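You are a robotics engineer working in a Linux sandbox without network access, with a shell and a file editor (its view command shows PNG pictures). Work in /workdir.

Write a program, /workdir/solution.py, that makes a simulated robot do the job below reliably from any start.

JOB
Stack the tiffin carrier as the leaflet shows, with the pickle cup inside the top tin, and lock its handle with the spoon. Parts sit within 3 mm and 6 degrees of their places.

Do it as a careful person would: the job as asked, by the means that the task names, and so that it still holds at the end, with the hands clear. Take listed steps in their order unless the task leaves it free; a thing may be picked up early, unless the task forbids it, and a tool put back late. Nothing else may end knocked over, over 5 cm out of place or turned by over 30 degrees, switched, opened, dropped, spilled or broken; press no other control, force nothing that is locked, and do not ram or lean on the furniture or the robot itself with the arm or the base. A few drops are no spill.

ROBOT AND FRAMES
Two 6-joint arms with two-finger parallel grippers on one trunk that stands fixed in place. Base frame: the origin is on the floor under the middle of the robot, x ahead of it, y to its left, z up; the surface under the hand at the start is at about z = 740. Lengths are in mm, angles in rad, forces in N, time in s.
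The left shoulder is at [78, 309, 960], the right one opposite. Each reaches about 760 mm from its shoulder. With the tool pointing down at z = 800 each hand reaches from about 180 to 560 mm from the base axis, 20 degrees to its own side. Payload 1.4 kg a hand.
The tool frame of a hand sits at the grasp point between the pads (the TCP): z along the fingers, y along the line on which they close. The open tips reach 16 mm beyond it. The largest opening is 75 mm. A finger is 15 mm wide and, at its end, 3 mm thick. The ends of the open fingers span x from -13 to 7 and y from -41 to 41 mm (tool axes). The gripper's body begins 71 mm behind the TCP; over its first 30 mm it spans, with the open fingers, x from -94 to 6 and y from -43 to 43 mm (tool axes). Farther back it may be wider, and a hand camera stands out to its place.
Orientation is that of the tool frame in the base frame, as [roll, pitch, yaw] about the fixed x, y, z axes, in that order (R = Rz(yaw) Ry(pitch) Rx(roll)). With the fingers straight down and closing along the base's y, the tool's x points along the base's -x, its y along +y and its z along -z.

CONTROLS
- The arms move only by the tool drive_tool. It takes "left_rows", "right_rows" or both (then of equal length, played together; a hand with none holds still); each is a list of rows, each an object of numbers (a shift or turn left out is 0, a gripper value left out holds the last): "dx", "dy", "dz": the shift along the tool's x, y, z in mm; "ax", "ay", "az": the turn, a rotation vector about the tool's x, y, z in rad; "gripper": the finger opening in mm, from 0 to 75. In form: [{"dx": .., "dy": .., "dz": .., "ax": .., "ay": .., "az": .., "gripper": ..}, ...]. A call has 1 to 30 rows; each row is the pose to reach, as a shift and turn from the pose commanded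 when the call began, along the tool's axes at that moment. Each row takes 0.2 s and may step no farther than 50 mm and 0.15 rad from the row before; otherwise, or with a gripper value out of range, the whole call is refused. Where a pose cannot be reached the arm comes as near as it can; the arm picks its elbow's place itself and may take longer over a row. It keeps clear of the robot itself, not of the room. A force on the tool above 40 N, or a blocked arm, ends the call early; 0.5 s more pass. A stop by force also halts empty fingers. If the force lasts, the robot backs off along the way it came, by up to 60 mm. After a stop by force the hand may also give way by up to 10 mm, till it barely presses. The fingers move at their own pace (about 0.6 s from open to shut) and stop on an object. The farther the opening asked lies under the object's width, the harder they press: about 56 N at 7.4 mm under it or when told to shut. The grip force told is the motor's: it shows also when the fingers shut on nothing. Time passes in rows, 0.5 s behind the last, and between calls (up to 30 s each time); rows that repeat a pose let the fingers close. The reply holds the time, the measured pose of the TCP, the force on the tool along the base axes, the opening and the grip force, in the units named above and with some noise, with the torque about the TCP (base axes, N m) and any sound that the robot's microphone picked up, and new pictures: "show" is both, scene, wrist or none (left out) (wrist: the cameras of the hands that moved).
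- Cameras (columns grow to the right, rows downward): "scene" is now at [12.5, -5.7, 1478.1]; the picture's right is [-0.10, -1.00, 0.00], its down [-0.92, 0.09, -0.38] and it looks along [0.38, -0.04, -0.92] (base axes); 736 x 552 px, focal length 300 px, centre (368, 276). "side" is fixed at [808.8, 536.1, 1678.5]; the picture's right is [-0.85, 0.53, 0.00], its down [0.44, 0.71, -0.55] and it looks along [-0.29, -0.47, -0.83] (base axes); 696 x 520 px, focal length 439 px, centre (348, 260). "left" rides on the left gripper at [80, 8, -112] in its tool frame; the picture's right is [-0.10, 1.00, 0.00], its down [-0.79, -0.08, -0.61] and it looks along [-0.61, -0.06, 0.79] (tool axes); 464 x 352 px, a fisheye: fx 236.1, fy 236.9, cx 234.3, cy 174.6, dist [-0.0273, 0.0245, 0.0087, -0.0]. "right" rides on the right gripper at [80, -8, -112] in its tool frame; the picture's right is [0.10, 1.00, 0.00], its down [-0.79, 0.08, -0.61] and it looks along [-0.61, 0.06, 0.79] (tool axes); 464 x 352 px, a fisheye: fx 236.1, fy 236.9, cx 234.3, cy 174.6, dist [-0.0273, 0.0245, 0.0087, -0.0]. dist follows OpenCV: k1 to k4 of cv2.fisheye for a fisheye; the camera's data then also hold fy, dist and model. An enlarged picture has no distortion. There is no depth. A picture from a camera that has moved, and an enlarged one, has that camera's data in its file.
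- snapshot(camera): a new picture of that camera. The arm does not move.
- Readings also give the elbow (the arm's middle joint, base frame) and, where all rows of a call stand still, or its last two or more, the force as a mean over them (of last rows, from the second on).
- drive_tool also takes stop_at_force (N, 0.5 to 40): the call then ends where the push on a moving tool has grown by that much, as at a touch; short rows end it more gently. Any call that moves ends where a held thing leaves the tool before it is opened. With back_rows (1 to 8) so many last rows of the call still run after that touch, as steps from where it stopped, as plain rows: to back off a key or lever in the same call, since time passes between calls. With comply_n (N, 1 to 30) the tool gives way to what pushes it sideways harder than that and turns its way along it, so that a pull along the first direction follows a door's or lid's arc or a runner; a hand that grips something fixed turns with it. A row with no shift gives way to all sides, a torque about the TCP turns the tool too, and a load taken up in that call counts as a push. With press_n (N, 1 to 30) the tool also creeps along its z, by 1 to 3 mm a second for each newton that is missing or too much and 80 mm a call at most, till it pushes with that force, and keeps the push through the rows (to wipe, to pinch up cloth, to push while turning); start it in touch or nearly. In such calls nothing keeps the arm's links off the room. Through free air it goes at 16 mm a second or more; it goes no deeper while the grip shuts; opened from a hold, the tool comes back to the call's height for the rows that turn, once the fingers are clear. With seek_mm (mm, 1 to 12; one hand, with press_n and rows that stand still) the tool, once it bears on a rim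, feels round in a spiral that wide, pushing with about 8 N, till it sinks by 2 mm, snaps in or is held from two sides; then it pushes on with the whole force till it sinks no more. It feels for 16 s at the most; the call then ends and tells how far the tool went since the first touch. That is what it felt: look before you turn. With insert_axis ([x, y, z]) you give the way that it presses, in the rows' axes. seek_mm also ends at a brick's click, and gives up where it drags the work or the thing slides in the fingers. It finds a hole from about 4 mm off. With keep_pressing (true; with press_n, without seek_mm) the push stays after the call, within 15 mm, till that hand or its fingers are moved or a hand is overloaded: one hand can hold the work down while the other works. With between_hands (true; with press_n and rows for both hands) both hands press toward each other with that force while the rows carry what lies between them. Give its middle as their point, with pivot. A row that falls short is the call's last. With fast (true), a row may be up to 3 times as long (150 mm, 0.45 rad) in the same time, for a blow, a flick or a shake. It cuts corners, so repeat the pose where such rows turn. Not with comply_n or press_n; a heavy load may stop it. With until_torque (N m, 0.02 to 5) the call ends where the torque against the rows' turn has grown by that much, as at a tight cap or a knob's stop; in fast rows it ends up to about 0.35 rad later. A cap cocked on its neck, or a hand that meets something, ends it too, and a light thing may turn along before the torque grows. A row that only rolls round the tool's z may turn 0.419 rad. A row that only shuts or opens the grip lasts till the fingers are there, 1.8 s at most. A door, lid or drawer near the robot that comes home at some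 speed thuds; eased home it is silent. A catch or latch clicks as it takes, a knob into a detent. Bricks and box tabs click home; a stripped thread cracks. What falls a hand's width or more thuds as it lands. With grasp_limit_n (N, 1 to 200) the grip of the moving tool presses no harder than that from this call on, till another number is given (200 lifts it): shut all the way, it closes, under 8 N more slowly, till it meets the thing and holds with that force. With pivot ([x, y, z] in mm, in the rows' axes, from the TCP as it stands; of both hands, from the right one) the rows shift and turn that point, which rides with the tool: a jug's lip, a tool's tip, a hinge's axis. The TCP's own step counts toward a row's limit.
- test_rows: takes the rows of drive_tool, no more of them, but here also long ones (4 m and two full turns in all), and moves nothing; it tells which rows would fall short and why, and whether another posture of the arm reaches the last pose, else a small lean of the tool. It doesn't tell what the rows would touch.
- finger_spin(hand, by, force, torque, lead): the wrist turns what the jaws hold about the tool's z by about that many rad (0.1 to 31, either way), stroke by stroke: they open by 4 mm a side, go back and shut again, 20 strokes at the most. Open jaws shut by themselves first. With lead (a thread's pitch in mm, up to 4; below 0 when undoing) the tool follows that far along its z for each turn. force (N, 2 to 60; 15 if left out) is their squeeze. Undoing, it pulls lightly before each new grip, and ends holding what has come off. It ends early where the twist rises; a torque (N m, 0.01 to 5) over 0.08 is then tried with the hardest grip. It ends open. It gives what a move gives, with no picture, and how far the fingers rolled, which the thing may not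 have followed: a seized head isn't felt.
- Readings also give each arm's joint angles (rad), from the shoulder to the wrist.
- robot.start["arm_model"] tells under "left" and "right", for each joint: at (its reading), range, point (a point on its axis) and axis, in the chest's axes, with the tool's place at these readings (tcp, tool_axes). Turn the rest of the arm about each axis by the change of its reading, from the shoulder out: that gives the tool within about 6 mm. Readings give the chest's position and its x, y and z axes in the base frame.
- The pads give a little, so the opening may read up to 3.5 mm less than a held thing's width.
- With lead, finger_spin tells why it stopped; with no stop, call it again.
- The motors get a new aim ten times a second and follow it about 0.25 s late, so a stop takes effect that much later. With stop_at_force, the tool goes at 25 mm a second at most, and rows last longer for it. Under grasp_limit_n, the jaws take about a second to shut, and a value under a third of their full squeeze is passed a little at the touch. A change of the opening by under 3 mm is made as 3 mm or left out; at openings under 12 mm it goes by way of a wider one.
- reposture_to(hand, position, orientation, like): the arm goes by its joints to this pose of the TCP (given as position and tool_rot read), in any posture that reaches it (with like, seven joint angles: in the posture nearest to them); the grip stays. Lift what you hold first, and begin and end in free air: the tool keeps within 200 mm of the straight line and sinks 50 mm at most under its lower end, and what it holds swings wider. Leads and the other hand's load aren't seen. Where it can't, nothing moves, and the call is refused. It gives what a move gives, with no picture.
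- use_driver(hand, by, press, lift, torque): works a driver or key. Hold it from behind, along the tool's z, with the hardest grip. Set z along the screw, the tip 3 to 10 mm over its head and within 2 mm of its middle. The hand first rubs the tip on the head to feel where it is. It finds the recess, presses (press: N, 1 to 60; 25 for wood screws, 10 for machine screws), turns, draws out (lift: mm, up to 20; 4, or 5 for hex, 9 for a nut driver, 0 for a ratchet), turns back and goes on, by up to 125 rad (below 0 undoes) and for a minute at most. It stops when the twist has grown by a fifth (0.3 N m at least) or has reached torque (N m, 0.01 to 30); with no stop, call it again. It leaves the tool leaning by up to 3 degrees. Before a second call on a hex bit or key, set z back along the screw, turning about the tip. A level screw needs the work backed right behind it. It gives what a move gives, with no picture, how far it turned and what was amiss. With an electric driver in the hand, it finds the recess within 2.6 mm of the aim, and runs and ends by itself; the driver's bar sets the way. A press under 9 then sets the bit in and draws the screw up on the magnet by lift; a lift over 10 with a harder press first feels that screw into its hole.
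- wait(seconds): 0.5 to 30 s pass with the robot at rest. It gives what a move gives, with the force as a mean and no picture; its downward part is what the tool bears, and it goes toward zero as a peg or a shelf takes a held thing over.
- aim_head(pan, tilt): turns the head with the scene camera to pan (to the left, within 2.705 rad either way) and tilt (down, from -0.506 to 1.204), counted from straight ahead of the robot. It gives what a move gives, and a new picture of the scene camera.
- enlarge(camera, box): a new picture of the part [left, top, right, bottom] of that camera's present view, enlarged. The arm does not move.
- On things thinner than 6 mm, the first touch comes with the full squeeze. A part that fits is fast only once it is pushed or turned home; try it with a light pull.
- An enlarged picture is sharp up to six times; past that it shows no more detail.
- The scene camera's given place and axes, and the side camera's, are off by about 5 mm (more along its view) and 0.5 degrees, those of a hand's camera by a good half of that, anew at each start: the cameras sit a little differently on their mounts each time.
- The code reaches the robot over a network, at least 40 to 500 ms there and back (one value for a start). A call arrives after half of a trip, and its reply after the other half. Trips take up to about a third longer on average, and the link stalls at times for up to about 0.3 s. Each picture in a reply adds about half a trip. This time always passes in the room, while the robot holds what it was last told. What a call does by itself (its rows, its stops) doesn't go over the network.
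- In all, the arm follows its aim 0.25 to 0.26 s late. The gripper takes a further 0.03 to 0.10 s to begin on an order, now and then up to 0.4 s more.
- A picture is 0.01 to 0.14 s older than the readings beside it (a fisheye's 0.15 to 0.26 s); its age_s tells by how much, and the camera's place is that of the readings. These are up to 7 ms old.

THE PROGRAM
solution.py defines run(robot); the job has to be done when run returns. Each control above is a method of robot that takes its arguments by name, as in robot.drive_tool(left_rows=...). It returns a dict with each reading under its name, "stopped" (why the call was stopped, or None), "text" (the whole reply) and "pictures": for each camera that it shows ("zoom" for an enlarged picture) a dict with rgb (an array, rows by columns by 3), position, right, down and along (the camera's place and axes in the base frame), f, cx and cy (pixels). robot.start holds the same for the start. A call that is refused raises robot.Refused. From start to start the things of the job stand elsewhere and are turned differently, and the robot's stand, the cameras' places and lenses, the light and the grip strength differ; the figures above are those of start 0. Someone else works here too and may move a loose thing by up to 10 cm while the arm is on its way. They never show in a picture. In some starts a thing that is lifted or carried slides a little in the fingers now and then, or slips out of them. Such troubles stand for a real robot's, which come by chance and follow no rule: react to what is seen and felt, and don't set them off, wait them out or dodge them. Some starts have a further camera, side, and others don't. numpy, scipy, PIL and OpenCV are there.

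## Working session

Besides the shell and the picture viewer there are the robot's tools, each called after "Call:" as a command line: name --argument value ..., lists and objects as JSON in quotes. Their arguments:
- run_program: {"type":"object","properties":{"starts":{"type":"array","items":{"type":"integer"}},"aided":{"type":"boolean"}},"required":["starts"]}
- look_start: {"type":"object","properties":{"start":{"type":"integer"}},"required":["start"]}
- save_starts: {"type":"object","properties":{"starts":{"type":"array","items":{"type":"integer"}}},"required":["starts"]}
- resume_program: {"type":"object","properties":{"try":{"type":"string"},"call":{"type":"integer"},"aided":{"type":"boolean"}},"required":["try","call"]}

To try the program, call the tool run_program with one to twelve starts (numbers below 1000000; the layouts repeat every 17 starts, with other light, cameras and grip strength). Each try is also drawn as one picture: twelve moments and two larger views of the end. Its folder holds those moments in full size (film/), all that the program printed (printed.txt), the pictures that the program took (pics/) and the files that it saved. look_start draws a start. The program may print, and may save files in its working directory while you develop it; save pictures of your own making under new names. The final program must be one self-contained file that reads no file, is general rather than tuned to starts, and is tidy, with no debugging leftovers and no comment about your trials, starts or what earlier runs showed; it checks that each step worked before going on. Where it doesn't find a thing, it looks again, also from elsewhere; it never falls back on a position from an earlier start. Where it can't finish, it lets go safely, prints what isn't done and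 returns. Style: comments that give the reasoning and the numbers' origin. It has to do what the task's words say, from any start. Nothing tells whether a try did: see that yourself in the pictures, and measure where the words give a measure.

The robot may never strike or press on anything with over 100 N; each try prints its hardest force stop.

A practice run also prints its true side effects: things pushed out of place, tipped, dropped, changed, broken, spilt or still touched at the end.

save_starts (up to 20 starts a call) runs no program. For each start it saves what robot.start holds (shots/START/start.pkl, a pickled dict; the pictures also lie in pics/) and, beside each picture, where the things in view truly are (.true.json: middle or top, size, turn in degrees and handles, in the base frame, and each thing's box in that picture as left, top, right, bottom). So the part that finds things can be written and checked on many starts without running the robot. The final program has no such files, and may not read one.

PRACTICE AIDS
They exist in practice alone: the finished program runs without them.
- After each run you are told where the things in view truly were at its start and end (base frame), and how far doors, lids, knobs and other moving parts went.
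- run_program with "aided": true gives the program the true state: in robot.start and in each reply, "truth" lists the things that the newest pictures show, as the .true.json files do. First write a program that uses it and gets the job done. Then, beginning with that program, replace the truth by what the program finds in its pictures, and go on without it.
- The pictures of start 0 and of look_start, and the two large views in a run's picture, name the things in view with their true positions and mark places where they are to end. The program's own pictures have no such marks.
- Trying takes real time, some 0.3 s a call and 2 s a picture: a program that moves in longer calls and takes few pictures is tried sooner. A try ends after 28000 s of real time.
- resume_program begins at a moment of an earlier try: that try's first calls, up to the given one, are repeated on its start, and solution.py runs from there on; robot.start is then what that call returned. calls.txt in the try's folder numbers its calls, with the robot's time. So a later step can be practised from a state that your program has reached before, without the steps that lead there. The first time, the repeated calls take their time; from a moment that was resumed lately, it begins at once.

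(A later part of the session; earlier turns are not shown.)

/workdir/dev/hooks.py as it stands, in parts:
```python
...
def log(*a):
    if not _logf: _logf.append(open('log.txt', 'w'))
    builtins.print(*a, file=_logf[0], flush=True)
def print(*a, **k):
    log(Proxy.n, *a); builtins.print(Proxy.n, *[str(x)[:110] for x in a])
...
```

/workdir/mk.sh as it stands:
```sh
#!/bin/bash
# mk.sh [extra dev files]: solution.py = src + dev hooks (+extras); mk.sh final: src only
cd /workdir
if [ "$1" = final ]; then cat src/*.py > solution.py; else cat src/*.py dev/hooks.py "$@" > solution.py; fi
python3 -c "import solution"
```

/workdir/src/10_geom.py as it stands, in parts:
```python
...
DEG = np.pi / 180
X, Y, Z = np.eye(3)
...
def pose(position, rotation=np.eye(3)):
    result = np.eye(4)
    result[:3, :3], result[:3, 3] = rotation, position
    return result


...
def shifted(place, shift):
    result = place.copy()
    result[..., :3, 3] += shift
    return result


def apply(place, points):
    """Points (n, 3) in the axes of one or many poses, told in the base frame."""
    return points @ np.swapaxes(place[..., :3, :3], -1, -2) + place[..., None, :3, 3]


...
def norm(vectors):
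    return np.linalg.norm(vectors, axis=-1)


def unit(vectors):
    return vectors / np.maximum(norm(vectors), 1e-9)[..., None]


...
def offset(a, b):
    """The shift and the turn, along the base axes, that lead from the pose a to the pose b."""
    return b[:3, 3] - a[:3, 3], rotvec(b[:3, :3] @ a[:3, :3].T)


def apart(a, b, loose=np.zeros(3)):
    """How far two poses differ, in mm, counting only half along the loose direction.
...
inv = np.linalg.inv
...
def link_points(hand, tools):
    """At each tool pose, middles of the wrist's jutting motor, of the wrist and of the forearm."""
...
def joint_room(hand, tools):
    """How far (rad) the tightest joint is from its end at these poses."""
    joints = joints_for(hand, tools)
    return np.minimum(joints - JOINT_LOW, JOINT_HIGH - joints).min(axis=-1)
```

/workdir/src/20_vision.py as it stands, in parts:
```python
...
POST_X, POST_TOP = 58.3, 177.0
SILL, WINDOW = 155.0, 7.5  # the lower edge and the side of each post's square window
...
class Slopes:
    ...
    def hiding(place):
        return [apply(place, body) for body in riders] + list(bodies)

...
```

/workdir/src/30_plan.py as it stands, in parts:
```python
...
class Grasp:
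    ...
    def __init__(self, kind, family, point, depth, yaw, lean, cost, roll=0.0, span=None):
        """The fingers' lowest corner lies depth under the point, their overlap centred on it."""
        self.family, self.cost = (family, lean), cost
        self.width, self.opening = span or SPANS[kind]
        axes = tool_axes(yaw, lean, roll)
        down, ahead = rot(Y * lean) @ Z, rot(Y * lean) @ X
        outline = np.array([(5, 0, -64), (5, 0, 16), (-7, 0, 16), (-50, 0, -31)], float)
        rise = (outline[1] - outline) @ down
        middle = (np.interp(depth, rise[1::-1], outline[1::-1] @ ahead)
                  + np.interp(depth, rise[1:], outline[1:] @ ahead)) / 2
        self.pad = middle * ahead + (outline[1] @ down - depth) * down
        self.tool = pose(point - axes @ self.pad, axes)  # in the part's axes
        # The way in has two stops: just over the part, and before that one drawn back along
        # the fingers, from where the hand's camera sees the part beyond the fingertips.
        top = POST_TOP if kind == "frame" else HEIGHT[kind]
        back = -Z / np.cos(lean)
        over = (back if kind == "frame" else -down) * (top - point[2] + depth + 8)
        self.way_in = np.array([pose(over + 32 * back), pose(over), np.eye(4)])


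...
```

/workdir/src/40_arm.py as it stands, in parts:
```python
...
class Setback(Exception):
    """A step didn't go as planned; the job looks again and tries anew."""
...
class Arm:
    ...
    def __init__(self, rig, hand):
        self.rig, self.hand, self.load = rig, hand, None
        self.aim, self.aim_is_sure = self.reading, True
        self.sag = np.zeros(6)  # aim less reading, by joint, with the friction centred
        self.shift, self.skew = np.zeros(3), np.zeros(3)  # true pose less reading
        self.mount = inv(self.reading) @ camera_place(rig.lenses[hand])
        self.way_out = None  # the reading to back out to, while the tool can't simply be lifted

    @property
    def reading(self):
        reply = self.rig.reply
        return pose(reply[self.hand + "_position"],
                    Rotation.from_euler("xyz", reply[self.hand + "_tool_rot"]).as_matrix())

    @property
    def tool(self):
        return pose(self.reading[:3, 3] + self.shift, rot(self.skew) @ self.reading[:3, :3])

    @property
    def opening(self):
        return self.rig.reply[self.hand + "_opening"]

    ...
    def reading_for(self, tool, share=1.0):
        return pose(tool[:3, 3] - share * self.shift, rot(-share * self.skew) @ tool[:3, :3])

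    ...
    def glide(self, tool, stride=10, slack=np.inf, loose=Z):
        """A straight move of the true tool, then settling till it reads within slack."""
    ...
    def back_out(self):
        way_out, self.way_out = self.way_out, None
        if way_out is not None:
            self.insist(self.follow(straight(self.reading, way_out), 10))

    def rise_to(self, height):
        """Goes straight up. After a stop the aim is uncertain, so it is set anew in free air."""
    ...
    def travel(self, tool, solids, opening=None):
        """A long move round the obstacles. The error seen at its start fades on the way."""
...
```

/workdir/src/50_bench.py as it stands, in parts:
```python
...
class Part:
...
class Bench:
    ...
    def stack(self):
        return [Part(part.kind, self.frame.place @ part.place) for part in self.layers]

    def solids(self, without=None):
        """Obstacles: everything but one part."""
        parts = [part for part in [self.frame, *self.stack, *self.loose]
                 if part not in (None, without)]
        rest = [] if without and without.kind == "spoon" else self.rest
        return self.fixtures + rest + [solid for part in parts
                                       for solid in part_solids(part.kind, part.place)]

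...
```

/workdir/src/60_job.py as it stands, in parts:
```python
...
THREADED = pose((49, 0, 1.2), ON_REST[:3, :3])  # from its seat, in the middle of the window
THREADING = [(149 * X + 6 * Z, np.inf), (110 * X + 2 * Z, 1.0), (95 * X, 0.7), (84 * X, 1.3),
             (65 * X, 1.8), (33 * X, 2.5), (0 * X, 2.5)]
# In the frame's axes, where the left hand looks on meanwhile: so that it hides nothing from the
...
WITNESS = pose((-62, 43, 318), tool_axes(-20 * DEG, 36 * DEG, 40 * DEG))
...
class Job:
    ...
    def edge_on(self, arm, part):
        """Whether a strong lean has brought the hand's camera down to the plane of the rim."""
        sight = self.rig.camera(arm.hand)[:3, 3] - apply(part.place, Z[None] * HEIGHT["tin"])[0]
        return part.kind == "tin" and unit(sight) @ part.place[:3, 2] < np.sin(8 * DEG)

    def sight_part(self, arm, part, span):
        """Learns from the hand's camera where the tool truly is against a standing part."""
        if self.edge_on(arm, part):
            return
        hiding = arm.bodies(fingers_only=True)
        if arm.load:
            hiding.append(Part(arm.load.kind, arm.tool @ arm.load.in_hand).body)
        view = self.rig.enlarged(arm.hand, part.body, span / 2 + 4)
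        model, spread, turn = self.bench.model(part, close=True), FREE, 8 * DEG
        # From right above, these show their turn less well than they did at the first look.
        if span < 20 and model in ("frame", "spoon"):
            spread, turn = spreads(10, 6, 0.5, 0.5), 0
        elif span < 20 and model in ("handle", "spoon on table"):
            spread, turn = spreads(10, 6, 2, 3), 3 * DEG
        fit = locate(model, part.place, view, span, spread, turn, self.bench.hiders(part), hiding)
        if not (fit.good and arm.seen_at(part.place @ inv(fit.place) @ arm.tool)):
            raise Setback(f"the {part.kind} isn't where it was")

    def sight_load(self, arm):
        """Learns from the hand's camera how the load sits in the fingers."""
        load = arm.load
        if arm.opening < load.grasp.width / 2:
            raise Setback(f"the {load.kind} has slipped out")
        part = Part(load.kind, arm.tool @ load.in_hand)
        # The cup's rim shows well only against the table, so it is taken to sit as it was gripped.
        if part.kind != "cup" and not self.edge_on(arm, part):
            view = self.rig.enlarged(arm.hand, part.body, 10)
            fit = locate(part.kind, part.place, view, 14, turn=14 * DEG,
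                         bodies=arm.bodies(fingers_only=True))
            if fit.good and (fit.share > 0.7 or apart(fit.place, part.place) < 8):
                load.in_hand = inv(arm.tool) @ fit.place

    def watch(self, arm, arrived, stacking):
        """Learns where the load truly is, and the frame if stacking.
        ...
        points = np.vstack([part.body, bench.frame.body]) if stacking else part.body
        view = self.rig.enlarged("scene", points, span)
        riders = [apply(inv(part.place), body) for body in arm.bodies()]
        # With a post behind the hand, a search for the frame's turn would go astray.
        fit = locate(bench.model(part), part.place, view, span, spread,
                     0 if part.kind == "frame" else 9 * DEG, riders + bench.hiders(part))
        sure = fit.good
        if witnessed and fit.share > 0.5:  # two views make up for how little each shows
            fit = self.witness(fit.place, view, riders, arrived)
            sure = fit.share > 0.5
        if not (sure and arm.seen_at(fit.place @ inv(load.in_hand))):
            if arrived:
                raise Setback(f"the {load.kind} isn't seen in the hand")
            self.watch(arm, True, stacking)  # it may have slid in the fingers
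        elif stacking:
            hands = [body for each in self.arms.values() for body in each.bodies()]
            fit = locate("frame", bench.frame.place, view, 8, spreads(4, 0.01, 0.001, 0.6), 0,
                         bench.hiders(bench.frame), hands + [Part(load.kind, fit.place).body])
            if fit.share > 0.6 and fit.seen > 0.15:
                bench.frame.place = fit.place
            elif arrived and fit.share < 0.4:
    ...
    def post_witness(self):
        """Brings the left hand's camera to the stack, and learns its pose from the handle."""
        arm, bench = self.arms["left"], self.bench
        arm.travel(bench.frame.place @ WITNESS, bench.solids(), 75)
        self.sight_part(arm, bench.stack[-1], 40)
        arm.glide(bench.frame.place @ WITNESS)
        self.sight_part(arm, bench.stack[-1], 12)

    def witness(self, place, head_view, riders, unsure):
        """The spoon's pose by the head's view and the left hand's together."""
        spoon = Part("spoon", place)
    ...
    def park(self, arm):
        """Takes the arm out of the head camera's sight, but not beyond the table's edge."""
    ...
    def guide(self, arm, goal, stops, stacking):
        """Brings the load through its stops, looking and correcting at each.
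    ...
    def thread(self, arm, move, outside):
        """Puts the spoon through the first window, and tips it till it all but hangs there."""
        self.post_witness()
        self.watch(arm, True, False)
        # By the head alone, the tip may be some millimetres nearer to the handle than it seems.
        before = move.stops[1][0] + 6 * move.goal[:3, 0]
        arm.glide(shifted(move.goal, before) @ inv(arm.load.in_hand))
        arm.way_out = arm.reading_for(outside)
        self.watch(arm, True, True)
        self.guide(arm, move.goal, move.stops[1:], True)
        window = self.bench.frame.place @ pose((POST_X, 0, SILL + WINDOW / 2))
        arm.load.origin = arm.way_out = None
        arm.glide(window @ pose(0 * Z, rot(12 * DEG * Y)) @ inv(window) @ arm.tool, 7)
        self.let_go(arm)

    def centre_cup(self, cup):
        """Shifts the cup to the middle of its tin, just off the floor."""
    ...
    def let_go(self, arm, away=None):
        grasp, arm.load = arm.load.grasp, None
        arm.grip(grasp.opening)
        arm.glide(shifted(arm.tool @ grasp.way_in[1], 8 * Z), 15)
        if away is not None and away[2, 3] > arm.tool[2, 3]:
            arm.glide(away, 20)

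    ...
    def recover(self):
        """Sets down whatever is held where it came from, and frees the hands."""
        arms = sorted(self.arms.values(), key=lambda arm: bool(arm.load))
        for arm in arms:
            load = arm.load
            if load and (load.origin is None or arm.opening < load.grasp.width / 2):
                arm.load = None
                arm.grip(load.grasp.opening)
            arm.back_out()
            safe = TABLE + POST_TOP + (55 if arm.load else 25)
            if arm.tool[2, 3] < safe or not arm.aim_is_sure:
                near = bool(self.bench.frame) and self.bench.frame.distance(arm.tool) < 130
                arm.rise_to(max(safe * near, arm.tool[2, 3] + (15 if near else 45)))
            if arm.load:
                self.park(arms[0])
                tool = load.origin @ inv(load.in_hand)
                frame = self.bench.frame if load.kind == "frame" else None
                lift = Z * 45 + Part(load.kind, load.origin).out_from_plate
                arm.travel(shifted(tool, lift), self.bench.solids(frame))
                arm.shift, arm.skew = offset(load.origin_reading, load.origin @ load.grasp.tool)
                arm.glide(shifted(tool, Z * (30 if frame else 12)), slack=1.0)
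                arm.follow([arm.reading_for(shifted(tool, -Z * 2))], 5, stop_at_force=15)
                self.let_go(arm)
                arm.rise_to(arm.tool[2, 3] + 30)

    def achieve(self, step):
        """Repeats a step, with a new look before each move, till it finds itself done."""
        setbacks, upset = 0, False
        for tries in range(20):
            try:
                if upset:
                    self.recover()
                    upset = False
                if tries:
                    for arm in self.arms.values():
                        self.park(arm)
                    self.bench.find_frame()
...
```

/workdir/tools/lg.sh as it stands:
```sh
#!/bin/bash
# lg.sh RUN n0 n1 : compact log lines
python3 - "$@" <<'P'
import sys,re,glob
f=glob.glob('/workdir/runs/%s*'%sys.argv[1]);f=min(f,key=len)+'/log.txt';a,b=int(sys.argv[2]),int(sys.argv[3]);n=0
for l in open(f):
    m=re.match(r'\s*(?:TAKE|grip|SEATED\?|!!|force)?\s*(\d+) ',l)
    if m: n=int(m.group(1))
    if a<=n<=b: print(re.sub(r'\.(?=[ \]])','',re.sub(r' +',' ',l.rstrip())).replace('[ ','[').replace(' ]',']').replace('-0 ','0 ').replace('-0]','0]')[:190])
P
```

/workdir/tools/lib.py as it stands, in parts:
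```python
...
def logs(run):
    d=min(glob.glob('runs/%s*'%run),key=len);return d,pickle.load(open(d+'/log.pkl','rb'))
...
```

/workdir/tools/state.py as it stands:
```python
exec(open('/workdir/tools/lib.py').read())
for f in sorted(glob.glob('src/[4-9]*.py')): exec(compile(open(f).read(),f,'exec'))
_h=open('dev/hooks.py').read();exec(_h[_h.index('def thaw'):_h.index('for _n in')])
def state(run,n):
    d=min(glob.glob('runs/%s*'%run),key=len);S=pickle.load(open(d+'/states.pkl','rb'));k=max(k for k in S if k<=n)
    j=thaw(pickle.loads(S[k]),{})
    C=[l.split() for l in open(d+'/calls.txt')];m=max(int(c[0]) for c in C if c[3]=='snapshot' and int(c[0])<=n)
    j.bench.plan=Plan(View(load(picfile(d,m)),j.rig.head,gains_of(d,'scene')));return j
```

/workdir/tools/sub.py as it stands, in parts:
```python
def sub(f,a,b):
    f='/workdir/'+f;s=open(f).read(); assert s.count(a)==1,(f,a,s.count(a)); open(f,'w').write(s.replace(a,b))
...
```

View /workdir/view/a.png

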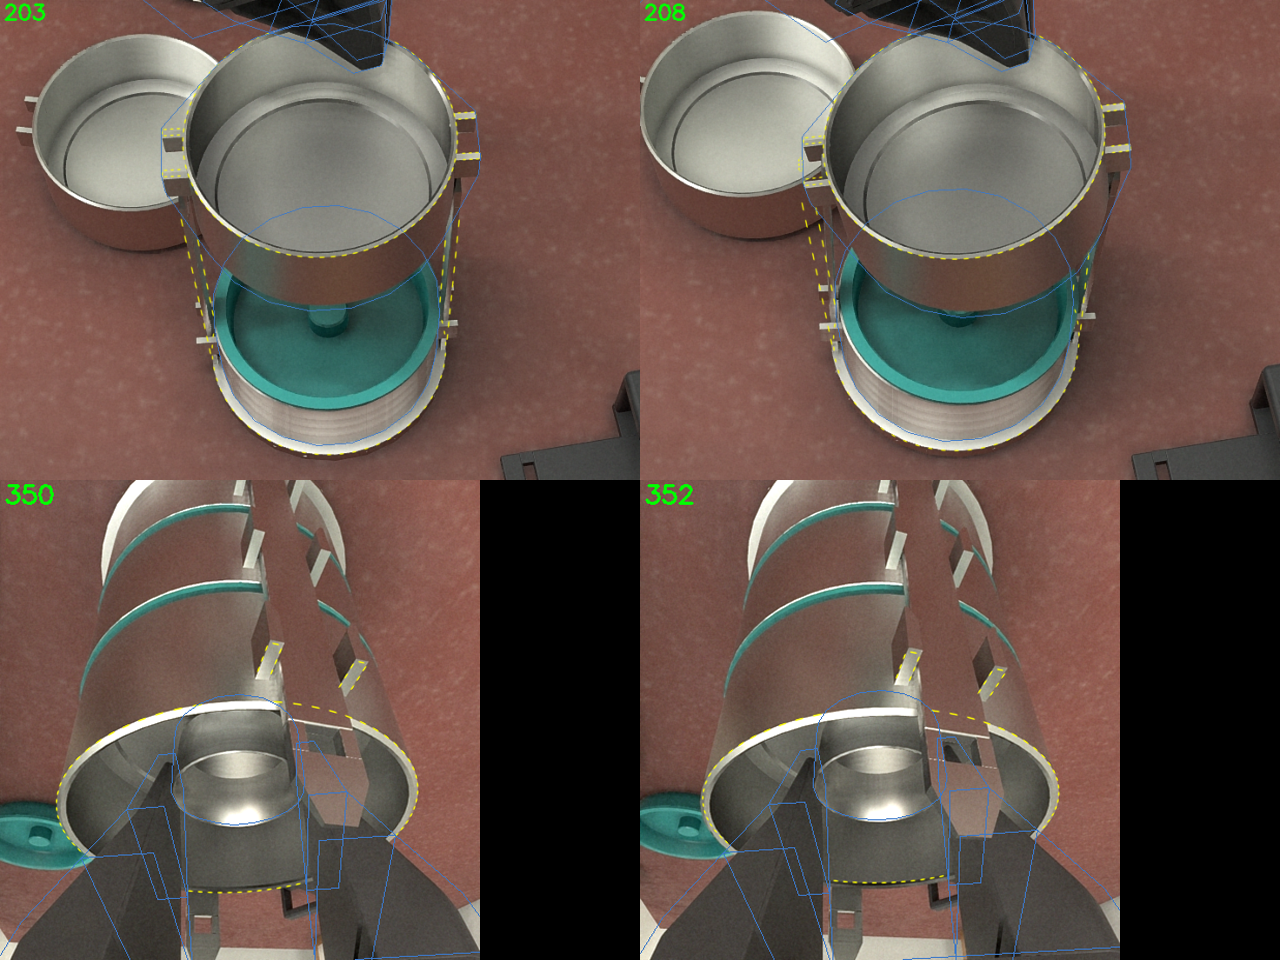

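```bash
cd /workdir; cat tools/sub.py; cat > /tmp/p.py <<'E'
exec(open('/workdir/tools/sub.py').read())
J='src/60_job.py'
sub(J,'''THREADING = [(149 * X + 6 * Z, np.inf), (110 * X + 2 * Z, 1.0), (95 * X, 0.7), (84 * X, 1.3),
             (65 * X, 1.8), (33 * X, 2.5), (0 * X, 2.5)]''','''THREADING = [(149 * X + 6 * Z, np.inf), (110 * X + 4 * Z, 1.5), (98 * X + 3 * Z, 1.5),
             (95 * X, 0.7), (84 * X, 1.3), (65 * X, 1.8), (33 * X, 2.5), (0 * X, 2.5)]''')
sub(J,'''unit(sight) @ part.place[:3, 2] < np.sin(8 * DEG)''','''unit(sight) @ part.place[:3, 2] < np.sin(16 * DEG)''')
sub(J,'''        if arm.load:
            hiding.append(Part(arm.load.kind, arm.tool @ arm.load.in_hand).body)
''','''        if arm.load:  # it hides the part's top only as far as it stands above that
            body, top = Part(arm.load.kind, arm.tool @ arm.load.in_hand).body, part.body[:, 2].max()
            if body[:, 2].max() > top:
                hiding.append(np.maximum(body, (-np.inf, -np.inf, top)))
''')
sub(J,'''        if arm.opening < load.grasp.width / 2:
            raise Setback(f"the {load.kind} has slipped out")
        part = Part(load.kind, arm.tool @ load.in_hand)
        # The cup's rim shows well only against the table, so it is taken to sit as it was gripped.
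        if part.kind != "cup" and not self.edge_on(arm, part):''','''        if not arm.holds:
            raise Setback(f"the {load.kind} has slipped out")
        part = Part(load.kind, arm.tool @ load.in_hand)
        # The cup and the spoon show well only against the table, so they are taken to sit as gripped.
        if part.kind not in ("cup", "spoon") and not self.edge_on(arm, part):''')
sub(J,'''            fit = self.witness(fit.place, view, riders, arrived)
            sure = fit.share > 0.5
''','''            fit = self.witness(fit.place, view, riders, arrived)
            sure = fit.share > 0.5
            if not sure and not arrived and apart(fit.place, part.place) < 2.5:
                return  # a post may hide it from the witness; the head has it where it should be
''')
sub(J,'''        arm, bench = self.arms["left"], self.bench
        arm.travel(bench.frame.place @ WITNESS, bench.solids(), 75)
        self.sight_part(arm, bench.stack[-1], 40)
        arm.glide(bench.frame.place @ WITNESS)
''','''        arm, bench = self.arms["left"], self.bench
        # It steps back along its sight from an upright right hand, to keep 45 mm off that wrist.
        upright = max(1 - self.arms["right"].load.grasp.lean / (20 * DEG), 0)
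        post = bench.frame.place @ shifted(WITNESS, upright * np.array([-30, 10, 30]))
        arm.travel(post, bench.solids(), 75)
        self.sight_part(arm, bench.stack[-1], 40)
        arm.glide(post)
''')
sub('src/30_plan.py','''        self.family, self.cost = (family, lean), cost
''','''        self.family, self.lean, self.cost = (family, lean), lean, cost
''')
sub(J,'''        self.post_witness()
        self.watch(arm, True, False)
        # By the head alone, the tip may be some millimetres nearer to the handle than it seems.
        before = move.stops[1][0] + 6 * move.goal[:3, 0]
        arm.glide(shifted(move.goal, before) @ inv(arm.load.in_hand))
        arm.way_out = arm.reading_for(outside)
        self.watch(arm, True, True)
        self.guide(arm, move.goal, move.stops[1:], True)
        window = self.bench.frame.place @ pose((POST_X, 0, SILL + WINDOW / 2))
''','''        frame = self.bench.frame
        in_frame = inv(frame.place) @ move.goal
        self.post_witness()
        for tries_left in (2, 1, 0):  # backing off is far safer than putting it back on its rest
            try:
                self.watch(arm, True, False)
                # By the head alone, the tip may be some mm nearer to the handle than it seems.
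                before = move.stops[1][0] + 6 * move.goal[:3, 0]
                arm.glide(shifted(frame.place @ in_frame, before) @ inv(arm.load.in_hand))
                arm.way_out = arm.reading_for(outside)
                self.watch(arm, True, True)
                self.guide(arm, frame.place @ in_frame, move.stops[1:], True)
                break
            except Setback as setback:
                if not (tries_left and arm.holds and arm.aim_is_sure):
                    raise
                print("Trying again:", setback)
                arm.back_out()
        window = frame.place @ pose((POST_X, 0, SILL + WINDOW / 2))
''')
sub(J,'''        arms = sorted(self.arms.values(), key=lambda arm: bool(arm.load))
        for arm in arms:
            load = arm.load
            if load and (load.origin is None or arm.opening < load.grasp.width / 2):''','''        for arm in sorted(self.arms.values(), key=lambda arm: bool(arm.load)):
            load = arm.load
            if load and (load.origin is None or not arm.holds):''')
sub(J,'''                self.park(arms[0])
''','')
sub(J,'''                self.let_go(arm)
                arm.rise_to(arm.tool[2, 3] + 30)
''','''                self.let_go(arm, shifted(tool, lift + 20 * Z))
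                arm.rise_to(arm.tool[2, 3])
            self.park(arm)
''')
sub(J,'''Sets down whatever is held where it came from, and frees the hands.''','''Sets down whatever is held where it came from, and parks the hands, a free one first.''')
sub('src/40_arm.py','''    @property
    def force(self):''','''    @property
    def holds(self):
        return bool(self.load) and self.opening > self.load.grasp.width / 2

    @property
    def force(self):''')
E
python3 /tmp/p.py; cat > /tmp/t.py <<'E'
exec(open('/workdir/tools/state.py').read())
import re
# elevation of hand camera over a tin's rim against the size of follow-up corrections
R=[]
for d in sorted(glob.glob('runs/04[034]_*')):
    try: L=pickle.load(open(d+'/log.pkl','rb'))
    except: continue
    for e in L:
        if e['who'] in('sight_part','sight_load') and e['kind']=='tin':
            P=e['guess'];el=np.arcsin(unit(e['cam'][:3,3]-apply(P,Z[None]*48)[0])@P[:3,2])/DEG
            R.append((e['who']=='sight_load',e['a'][0],el,norm(offset(P,e['fit'])[0]),e['share']))
R=np.array(R)
for w,sp in ((0,36),(0,10),(1,14)):
    for lo,hi in ((8,12),(12,16),(16,20),(20,25),(25,32),(32,45),(45,90)):
        m=(R[:,0]==w)&(R[:,1]==sp)&(R[:,2]>lo)&(R[:,2]<=hi)
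        if m.any(): print(w,sp,lo,hi,m.sum(),np.percentile(R[m,3],[50,90,100]),np.round(np.percentile(R[m,4],[5,50]),2)*100)
E
python3 /tmp/t.py
```

```text
def sub(f,a,b):
    f='/workdir/'+f;s=open(f).read(); assert s.count(a)==1,(f,a,s.count(a)); open(f,'w').write(s.replace(a,b))
def cut(f,a,b,new):
    """replace from the start of a up to (not including) the start of b"""
    f='/workdir/'+f;s=open(f).read(); assert s.count(a)==1,(f,a,s.count(a)); i=s.index(a); j=s.index(b,i) if b else len(s); open(f,'w').write(s[:i]+new+s[j:])
0 36 16 20 18 [12.  20.6 28.2] [88. 96.]
0 36 20 25 9 [15.4 21.4 21.8] [95. 97.]
0 36 25 32 48 [ 8.7 15.3 31.1] [90. 97.]
0 36 32 45 71 [ 9.  16.2 58.2] [88. 95.]
0 36 45 90 1 [9.5 9.5 9.5] [88. 88.]
0 10 8 12 109 [ 1.   2.6 12. ] [65. 76.]
0 10 12 16 25 [1.7 3.9 5.3] [75. 88.]
0 10 16 20 48 [0.8 1.7 4.4] [78. 93.]
0 10 20 25 78 [1.4 2.6 5. ] [77. 95.]
0 10 25 32 252 [ 0.8  1.8 49.1] [77. 86.]
0 10 32 45 119 [ 1.1  2.1 55.1] [76. 91.]
0 10 45 90 2 [1.8 2.7 2.9] [83. 83.]
1 14 8 12 88 [1.7 3.2 7.4] [62. 75.]
1 14 12 16 4 [1.1 1.4 1.4] [72. 83.]
1 14 16 20 39 [1.2 2.8 5.1] [59. 91.]
1 14 20 25 30 [0.7 2.2 3.9] [67. 90.]
1 14 25 32 38 [1.1 2.5 2.9] [80. 95.]
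1 14 32 45 2 [1.2 1.8 1.9] [64. 76.]
```

```bash
cd /workdir; sed -i 's/< np.sin(16 \* DEG)/< np.sin(13 * DEG)/' src/60_job.py
tools/lg.sh 044_start107 318 345 | grep -v "examine spoon" | cut -c1-200;  tools/lg.sh 044_start107 0 400 | grep -E "TAKE|Trying" | cut -c1-150
```

```text
 318 examine tin on frame 0.89/0.89 [412.7 -3.2 745.1] t0.4 y-93 d[-0.5 -1 -21.9] r[-0.1 0.2 0] F[1 0 -1] T 411 -2 745 y87 t0
 320 examine tin 0.12/0.12 [819.1 -434.4 740] t0.0 y-61 d[3.1 1.6 0] r[0 0 -60.7] F[1 0 -1] T 684 -93 740 y90 t0
 321 examine tin 0.12/0.12 [793 -385.4 740] t0.0 y-52 d[-2 -21.4 0] r[0 0 -51.5] F[1 0 -1] T 684 -93 740 y90 t0
 322 examine tin 0.14/0.14 [821 155.9 740] t0.0 y2 d[2 3.9 0] r[0 0 1.8] F[1 0 -1] T 684 -93 740 y90 t0
TAKE 322 t=690 tin right [540 176 740] -> [413.2 -2.2 744.9] lean 50 cost 9.6 [1.7 1]
 grip 323 22 -> 22.0 shift [0 0 0] skew [0 0 0] sag [0.6 0.3 -2.1 0.1 0.7 -0.1] F [0.1 -0.2 -0.6]
 325 sight_part tin 0.97/0.97 [538.7 188.2 753] t5.4 y34 d[-1.3 12.2 13] r[-0.2 -5.4 4.1] F[-5 -4 1] T 536 177 740 y-150 t0
 328 sight_part tin 0.87/0.83 [540.4 177 743.2] t0.3 y30 d[0.4 1 3.2] r[0.2 -0.2 0.3] F[-3 -1 0] T 536 177 740 y-150 t0
 force 331 [-9.8 -10.3 6.1] [569.3, 147.4, 810.1]
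 !! 332 stopped in row 9 (right hand): the arm was blocked (hand on something outside); the commanded pose is now the measured one ['stopped in row 9 (right hand): the arm was blocked (hand 
332 Trying again: the right arm was stopped: stopped in row 9 (right hand): the arm was blocked (hand on something outside); the commanded pose is now the measured one
 reposture 335 [566.3 144.8 820.3] [569.1, 146.9, 831.5] None
 337 examine frame 0.92/0.73 [413.6 -1.9 739.9] t0.2 y-93 d[0.4 0.3 0] r[0 0 0] F[3 -1 1] T 411 0 740 y-93 t0
 338 examine tin on frame 0.90/0.90 [413.1 -2.7 745.2] t0.4 y-93 d[-0.5 -0.9 0.3] r[-0.1 0.2 0] F[3 -1 1] T 412 -1 745 y87 t0
 339 examine tin on frame 0.90/0.90 [413.1 -2.6 745.1] t0.4 y-93 d[-0.5 -0.8 -21.9] r[-0.1 0.2 0] F[3 -1 1] T 412 -1 745 y87 t0
 341 examine tin 0.95/0.95 [538.6 174.7 739.9] t0.0 y30 d[-1.4 -1.3 -0.1] r[0 0 30.1] F[3 -1 1] T 536 177 740 y-150 t0
 342 examine tin 0.14/0.14 [798.4 -441.2 740] t0.0 y-77 d[-17.6 -5.2 0] r[0 0 -77.2] F[3 -1 1] T 684 -93 740 y90 t0
 343 examine tin 0.11/0.11 [793.1 -385.4 740] t0.0 y26 d[-1.9 -21.4 0] r[0 0 25.7] F[3 -1 1] T 684 -93 740 y90 t0
 344 examine tin 0.17/0.17 [819.7 155.7 740] t0.0 y-25 d[0.7 3.7 0] r[0 0 -24.6] F[3 -1 1] T 684 -93 740 y90 t0
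TAKE 344 t=740 tin right [538.6 174.7 739.9] -> [413.6 -1.9 744.9] lean 50 cost 10.7 [1.7 1]
TAKE 27 t=10 lid right [487.4 -59.2 740] -> [540 -202 740] lean 20 cost 0.5 None
30 Trying again: the lid isn't where it was
TAKE 37 t=48 lid right [402.2 -18.9 740] -> [522 -166 740] lean 10 cost 0.8 None
TAKE 70 t=113 handle right [395.3 119.5 740] -> [378 -418 740] lean 30 cost 3.0 across
TAKE 100 t=178 frame left [525.2 106 740.2] -> [410 0 740] lean 30 cost 0.6 -90
TAKE 138 t=247 tin left [569.5 502.8 740] -> [410.2 0.7 745] lean 50 cost 8.8 [1.4 -1]
TAKE 176 t=337 tin left [590.4 330.4 740] -> [410.4 0.7 745] lean 50 cost 8.4 [1.4 -1]
214 Trying again: the tin doesn't line up with its place
TAKE 233 t=473 tin left [588.6 334.2 739.9] -> [410.5 -0.2 745] lean 50 cost 10.5 [1.4 -1]
266 Trying again: the tin doesn't line up with its place
TAKE 285 t=605 tin left [586.7 336.2 739.9] -> [540 176 740] lean 30 cost 14.2 [1.2 1]
TAKE 322 t=690 tin right [540 176 740] -> [413.2 -2.2 744.9] lean 50 cost 9.6 [1.7 1]
332 Trying again: the right arm was stopped: stopped in row 9 (right hand): the arm was blocked (hand on something outside); the commanded pose is now
TAKE 344 t=740 tin right [538.6 174.7 739.9] -> [413.6 -1.9 744.9] lean 50 cost 10.7 [1.7 1]
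362 Trying again: the right arm was stopped: stopped in row 9 (right hand): the arm was blocked (hand on something outside); the commanded pose is now
TAKE 374 t=814 tin right [538.6 174.7 739.9] -> [414 -1.5 744.9] lean 50 cost 12.2 [1.7 1]
382 Trying again: the right arm was stopped: stopped in row 7 (right hand): the arm was blocked (hand on something outside); the commanded pose is now
TAKE 394 t=868 tin right [538.6 174.7 739.9] -> [414 -1.5 744.9] lean 50 cost 13.7 [1.7 1]
```

```bash
cd /workdir; cat > /tmp/t.py <<'E'
exec(open('/workdir/tools/state.py').read())
j=state('044_start107',322);d,L=logs('044_start107')
for e in L:
    if e['who']=='seen' and 322<e['n']<384: 
        T=e['tool'];print(e['n'],e['hand'],'read',e['reading'][:3,3],'tool',T[:3,3],'z',T[:3,2].round(2)*100,'cam',apply(T,np.array([[89,0,-124.]]))[0],'room',joint_room('right',e['reading'][None]))
        if e['n']==328: K=T
print(link_points('right',K[None])[0])
print([(p.kind,p.place[:2,3].round()) for p in j.bench.loose], j.bench.table)
for s in j.bench.fixtures[7:]: print(s.place[:3,3]-s.half,s.place[:3,3]+s.half)
for e in L:
    if e['n']==337 and e.get('truth'): print([(t['name'],t['centre'],t['size']) for t in e['truth']])
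E
python3 /tmp/t.py; tools/lg.sh 044_start107 345 384 | grep -v "examine" | cut -c1-150; ls runs/044_start107/film
```

```text
325 right read [543.6 105.5 845.4] tool [547.6  92.5 831.5] z [ 56.  45. -69.] cam [425.1   4.1 853.7] room [0.7]
328 right read [567.9 145.5 825.8] tool [571.6 131.7 808.8] z [ 59.  49. -64.] cam [454.5  34.5 820.6] room [0.5]
346 right read [540.7 104.  839.8] tool [542.9  89.6 825.9] z [ 56.  45. -70.] cam [420.9   0.9 849. ] room [0.8]
348 right read [568.2 146.  824.9] tool [572.5 129.4 808.1] z [ 59.  49. -64.] cam [455.1  32.5 819.7] room [0.5]
353 right read [567.2 148.9 829.9] tool [569.9 133.7 812.5] z [ 58.  50. -64.] cam [454.2  34.8 823.8] room [0.4]
356 right read [566.8 146.9 828.2] tool [569.6 131.8 811.4] z [ 59.  49. -64.] cam [453.   34.1 823.2] room [0.5]
376 right read [542.2 103.5 841.8] tool [544.5  88.9 827.6] z [ 56.  45. -70.] cam [422.    0.8 850.7] room [0.8]
381 right read [569.1 143.1 826. ] tool [570.7 129.4 809.9] z [ 58.  49. -65.] cam [454.3  31.5 822.5] room [0.5]
[[ 525.1   93.5  995.5]
 [ 495.6   68.5  949.6]
 [ 474.    50.2  973.4]
 [ 452.4   31.9  997.3]
 [ 419.5    4.1 1018.4]
 [ 386.6  -23.7 1039.6]
 [ 353.7  -51.5 1060.8]
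 [ 320.8  -79.3 1082. ]
 [ 288.  -107.2 1103.2]]
[('lid', array([ 403., -257.])), ('lid', array([424., 284.])), ('tin', array([685., -95.])), ('cup', array([321., 374.])), ('spoon', array([296.,  59.])), ('lid', array([ 522., -166.])), ('handle', array([ 378., -418.])), ('tin', array([540., 176.]))] (np.float64(246.0), np.float64(990.0), np.float64(-580.0), np.float64(809.0))
[735. 122. 740.] [2000.  644. 1020.]
[ 816. -553.  740.] [2000. -319. 1020.]
[('tiffin frame', [411.0, 0.0, 829.0], [120.0, 120.0, 177.0]), ('tiffin tin', [536.0, 177.0, 764.0], [128.0, 110.0, 48.0]), ('tin lid', [420.0, 285.0, 750.0], [110.0, 110.0, 20.0]), ('tiffin tin', [684.0, -93.0, 764.0], [128.0, 110.0, 48.0]), ('tin lid', [519.0, -165.0, 750.0], [110.0, 110.0, 20.0]), ('tiffin tin', [412.0, -1.0, 769.0], [128.0, 110.0, 48.0]), ('tin lid', [401.0, -255.0, 750.0], [110.0, 110.0, 20.0]), ('pickle cup', [317.0, 375.0, 752.0], [46.0, 45.0, 23.0]), ('carrying handle', [378.0, -419.0, 763.0], [142.0, 64.0, 46.0]), ('locking spoon', [292.0, 59.0, 761.0], [200.0, 28.0, 8.0])]
 346 sight_part tin 0.97/0.97 [538.4 188.6 753.1] t5.4 y34 d[-0.2 13.9 13.2] r[-0.2 -5.4 4.1] F[-5 -4 0] T 536 177 740 y-150 t0
 348 sight_part tin 0.89/0.85 [536.5 176.9 742.9] t0.3 y30 d[-2.1 2.2 2.9] r[0.2 -0.2 0.3] F[-5 -6 0] T 536 177 740 y-150 t0
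 353 sight_part tin 0.93/0.93 [540.6 173.7 740.5] t0.1 y30 d[1.9 -1.1 0.6] r[0.1 0 -0.4] F[0 0 0] T 536 177 740 y-150 t0
 356 sight_part tin 0.92/0.89 [538.4 174.4 739.3] t0.1 y30 d[-0.2 -0.3 -0.6] r[-0.1 0.1 0.1] F[-2 -2 0] T 536 177 740 y-150 t0
 force 359 [-8.9 -8.7 5.9] [568.7, 149.1, 811.9]
 force 360 [-9.3 -8.6 8.2] [569.1, 148.7, 812.0]
 !! 362 stopped in row 9 (right hand): the arm was blocked (hand on something outside); the commanded pose is now the measured one ['stopped in row 9 
362 Trying again: the right arm was stopped: stopped in row 9 (right hand): the arm was blocked (hand on something outside); the commanded pose is now
 reposture 365 [568.7 142.6 825] [569.7, 145.3, 836.8] None
TAKE 374 t=814 tin right [538.6 174.7 739.9] -> [414 -1.5 744.9] lean 50 cost 12.2 [1.7 1]
 376 sight_part tin 0.97/0.97 [538.3 188.7 753.4] t5.4 y34 d[-0.3 14 13.5] r[-0.2 -5.4 4.2] F[-4 -4 1] T 536 177 740 y-150 t0
 381 sight_part tin 0.91/0.88 [539.6 174.1 741.9] t0.2 y30 d[1 -0.6 2] r[0.1 -0.2 -0.1] F[-9 -8 0] T 536 177 740 y-150 t0
 !! 382 stopped in row 7 (right hand): the arm was blocked (hand on something outside); the commanded pose is now the measured one ['stopped in row 7 
382 Trying again: the right arm was stopped: stopped in row 7 (right hand): the arm was blocked (hand on something outside); the commanded pose is now
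 reposture 385 [571.5 146 862] [570.6, 145.3, 858.0] None
00_0s.png
01_26s.png
02_67s.png
03_116s.png
04_180s.png
05_281s.png
06_377s.png
07_476s.png
08_591s.png
09_692s.png
10_816s.png
11_937s.png
```

```bash
cd /workdir; ./mk.sh; python3 -m pyflakes solution.py 2>/dev/null | head; cp -r src bak/src_run045
```

```text
(no output)
```

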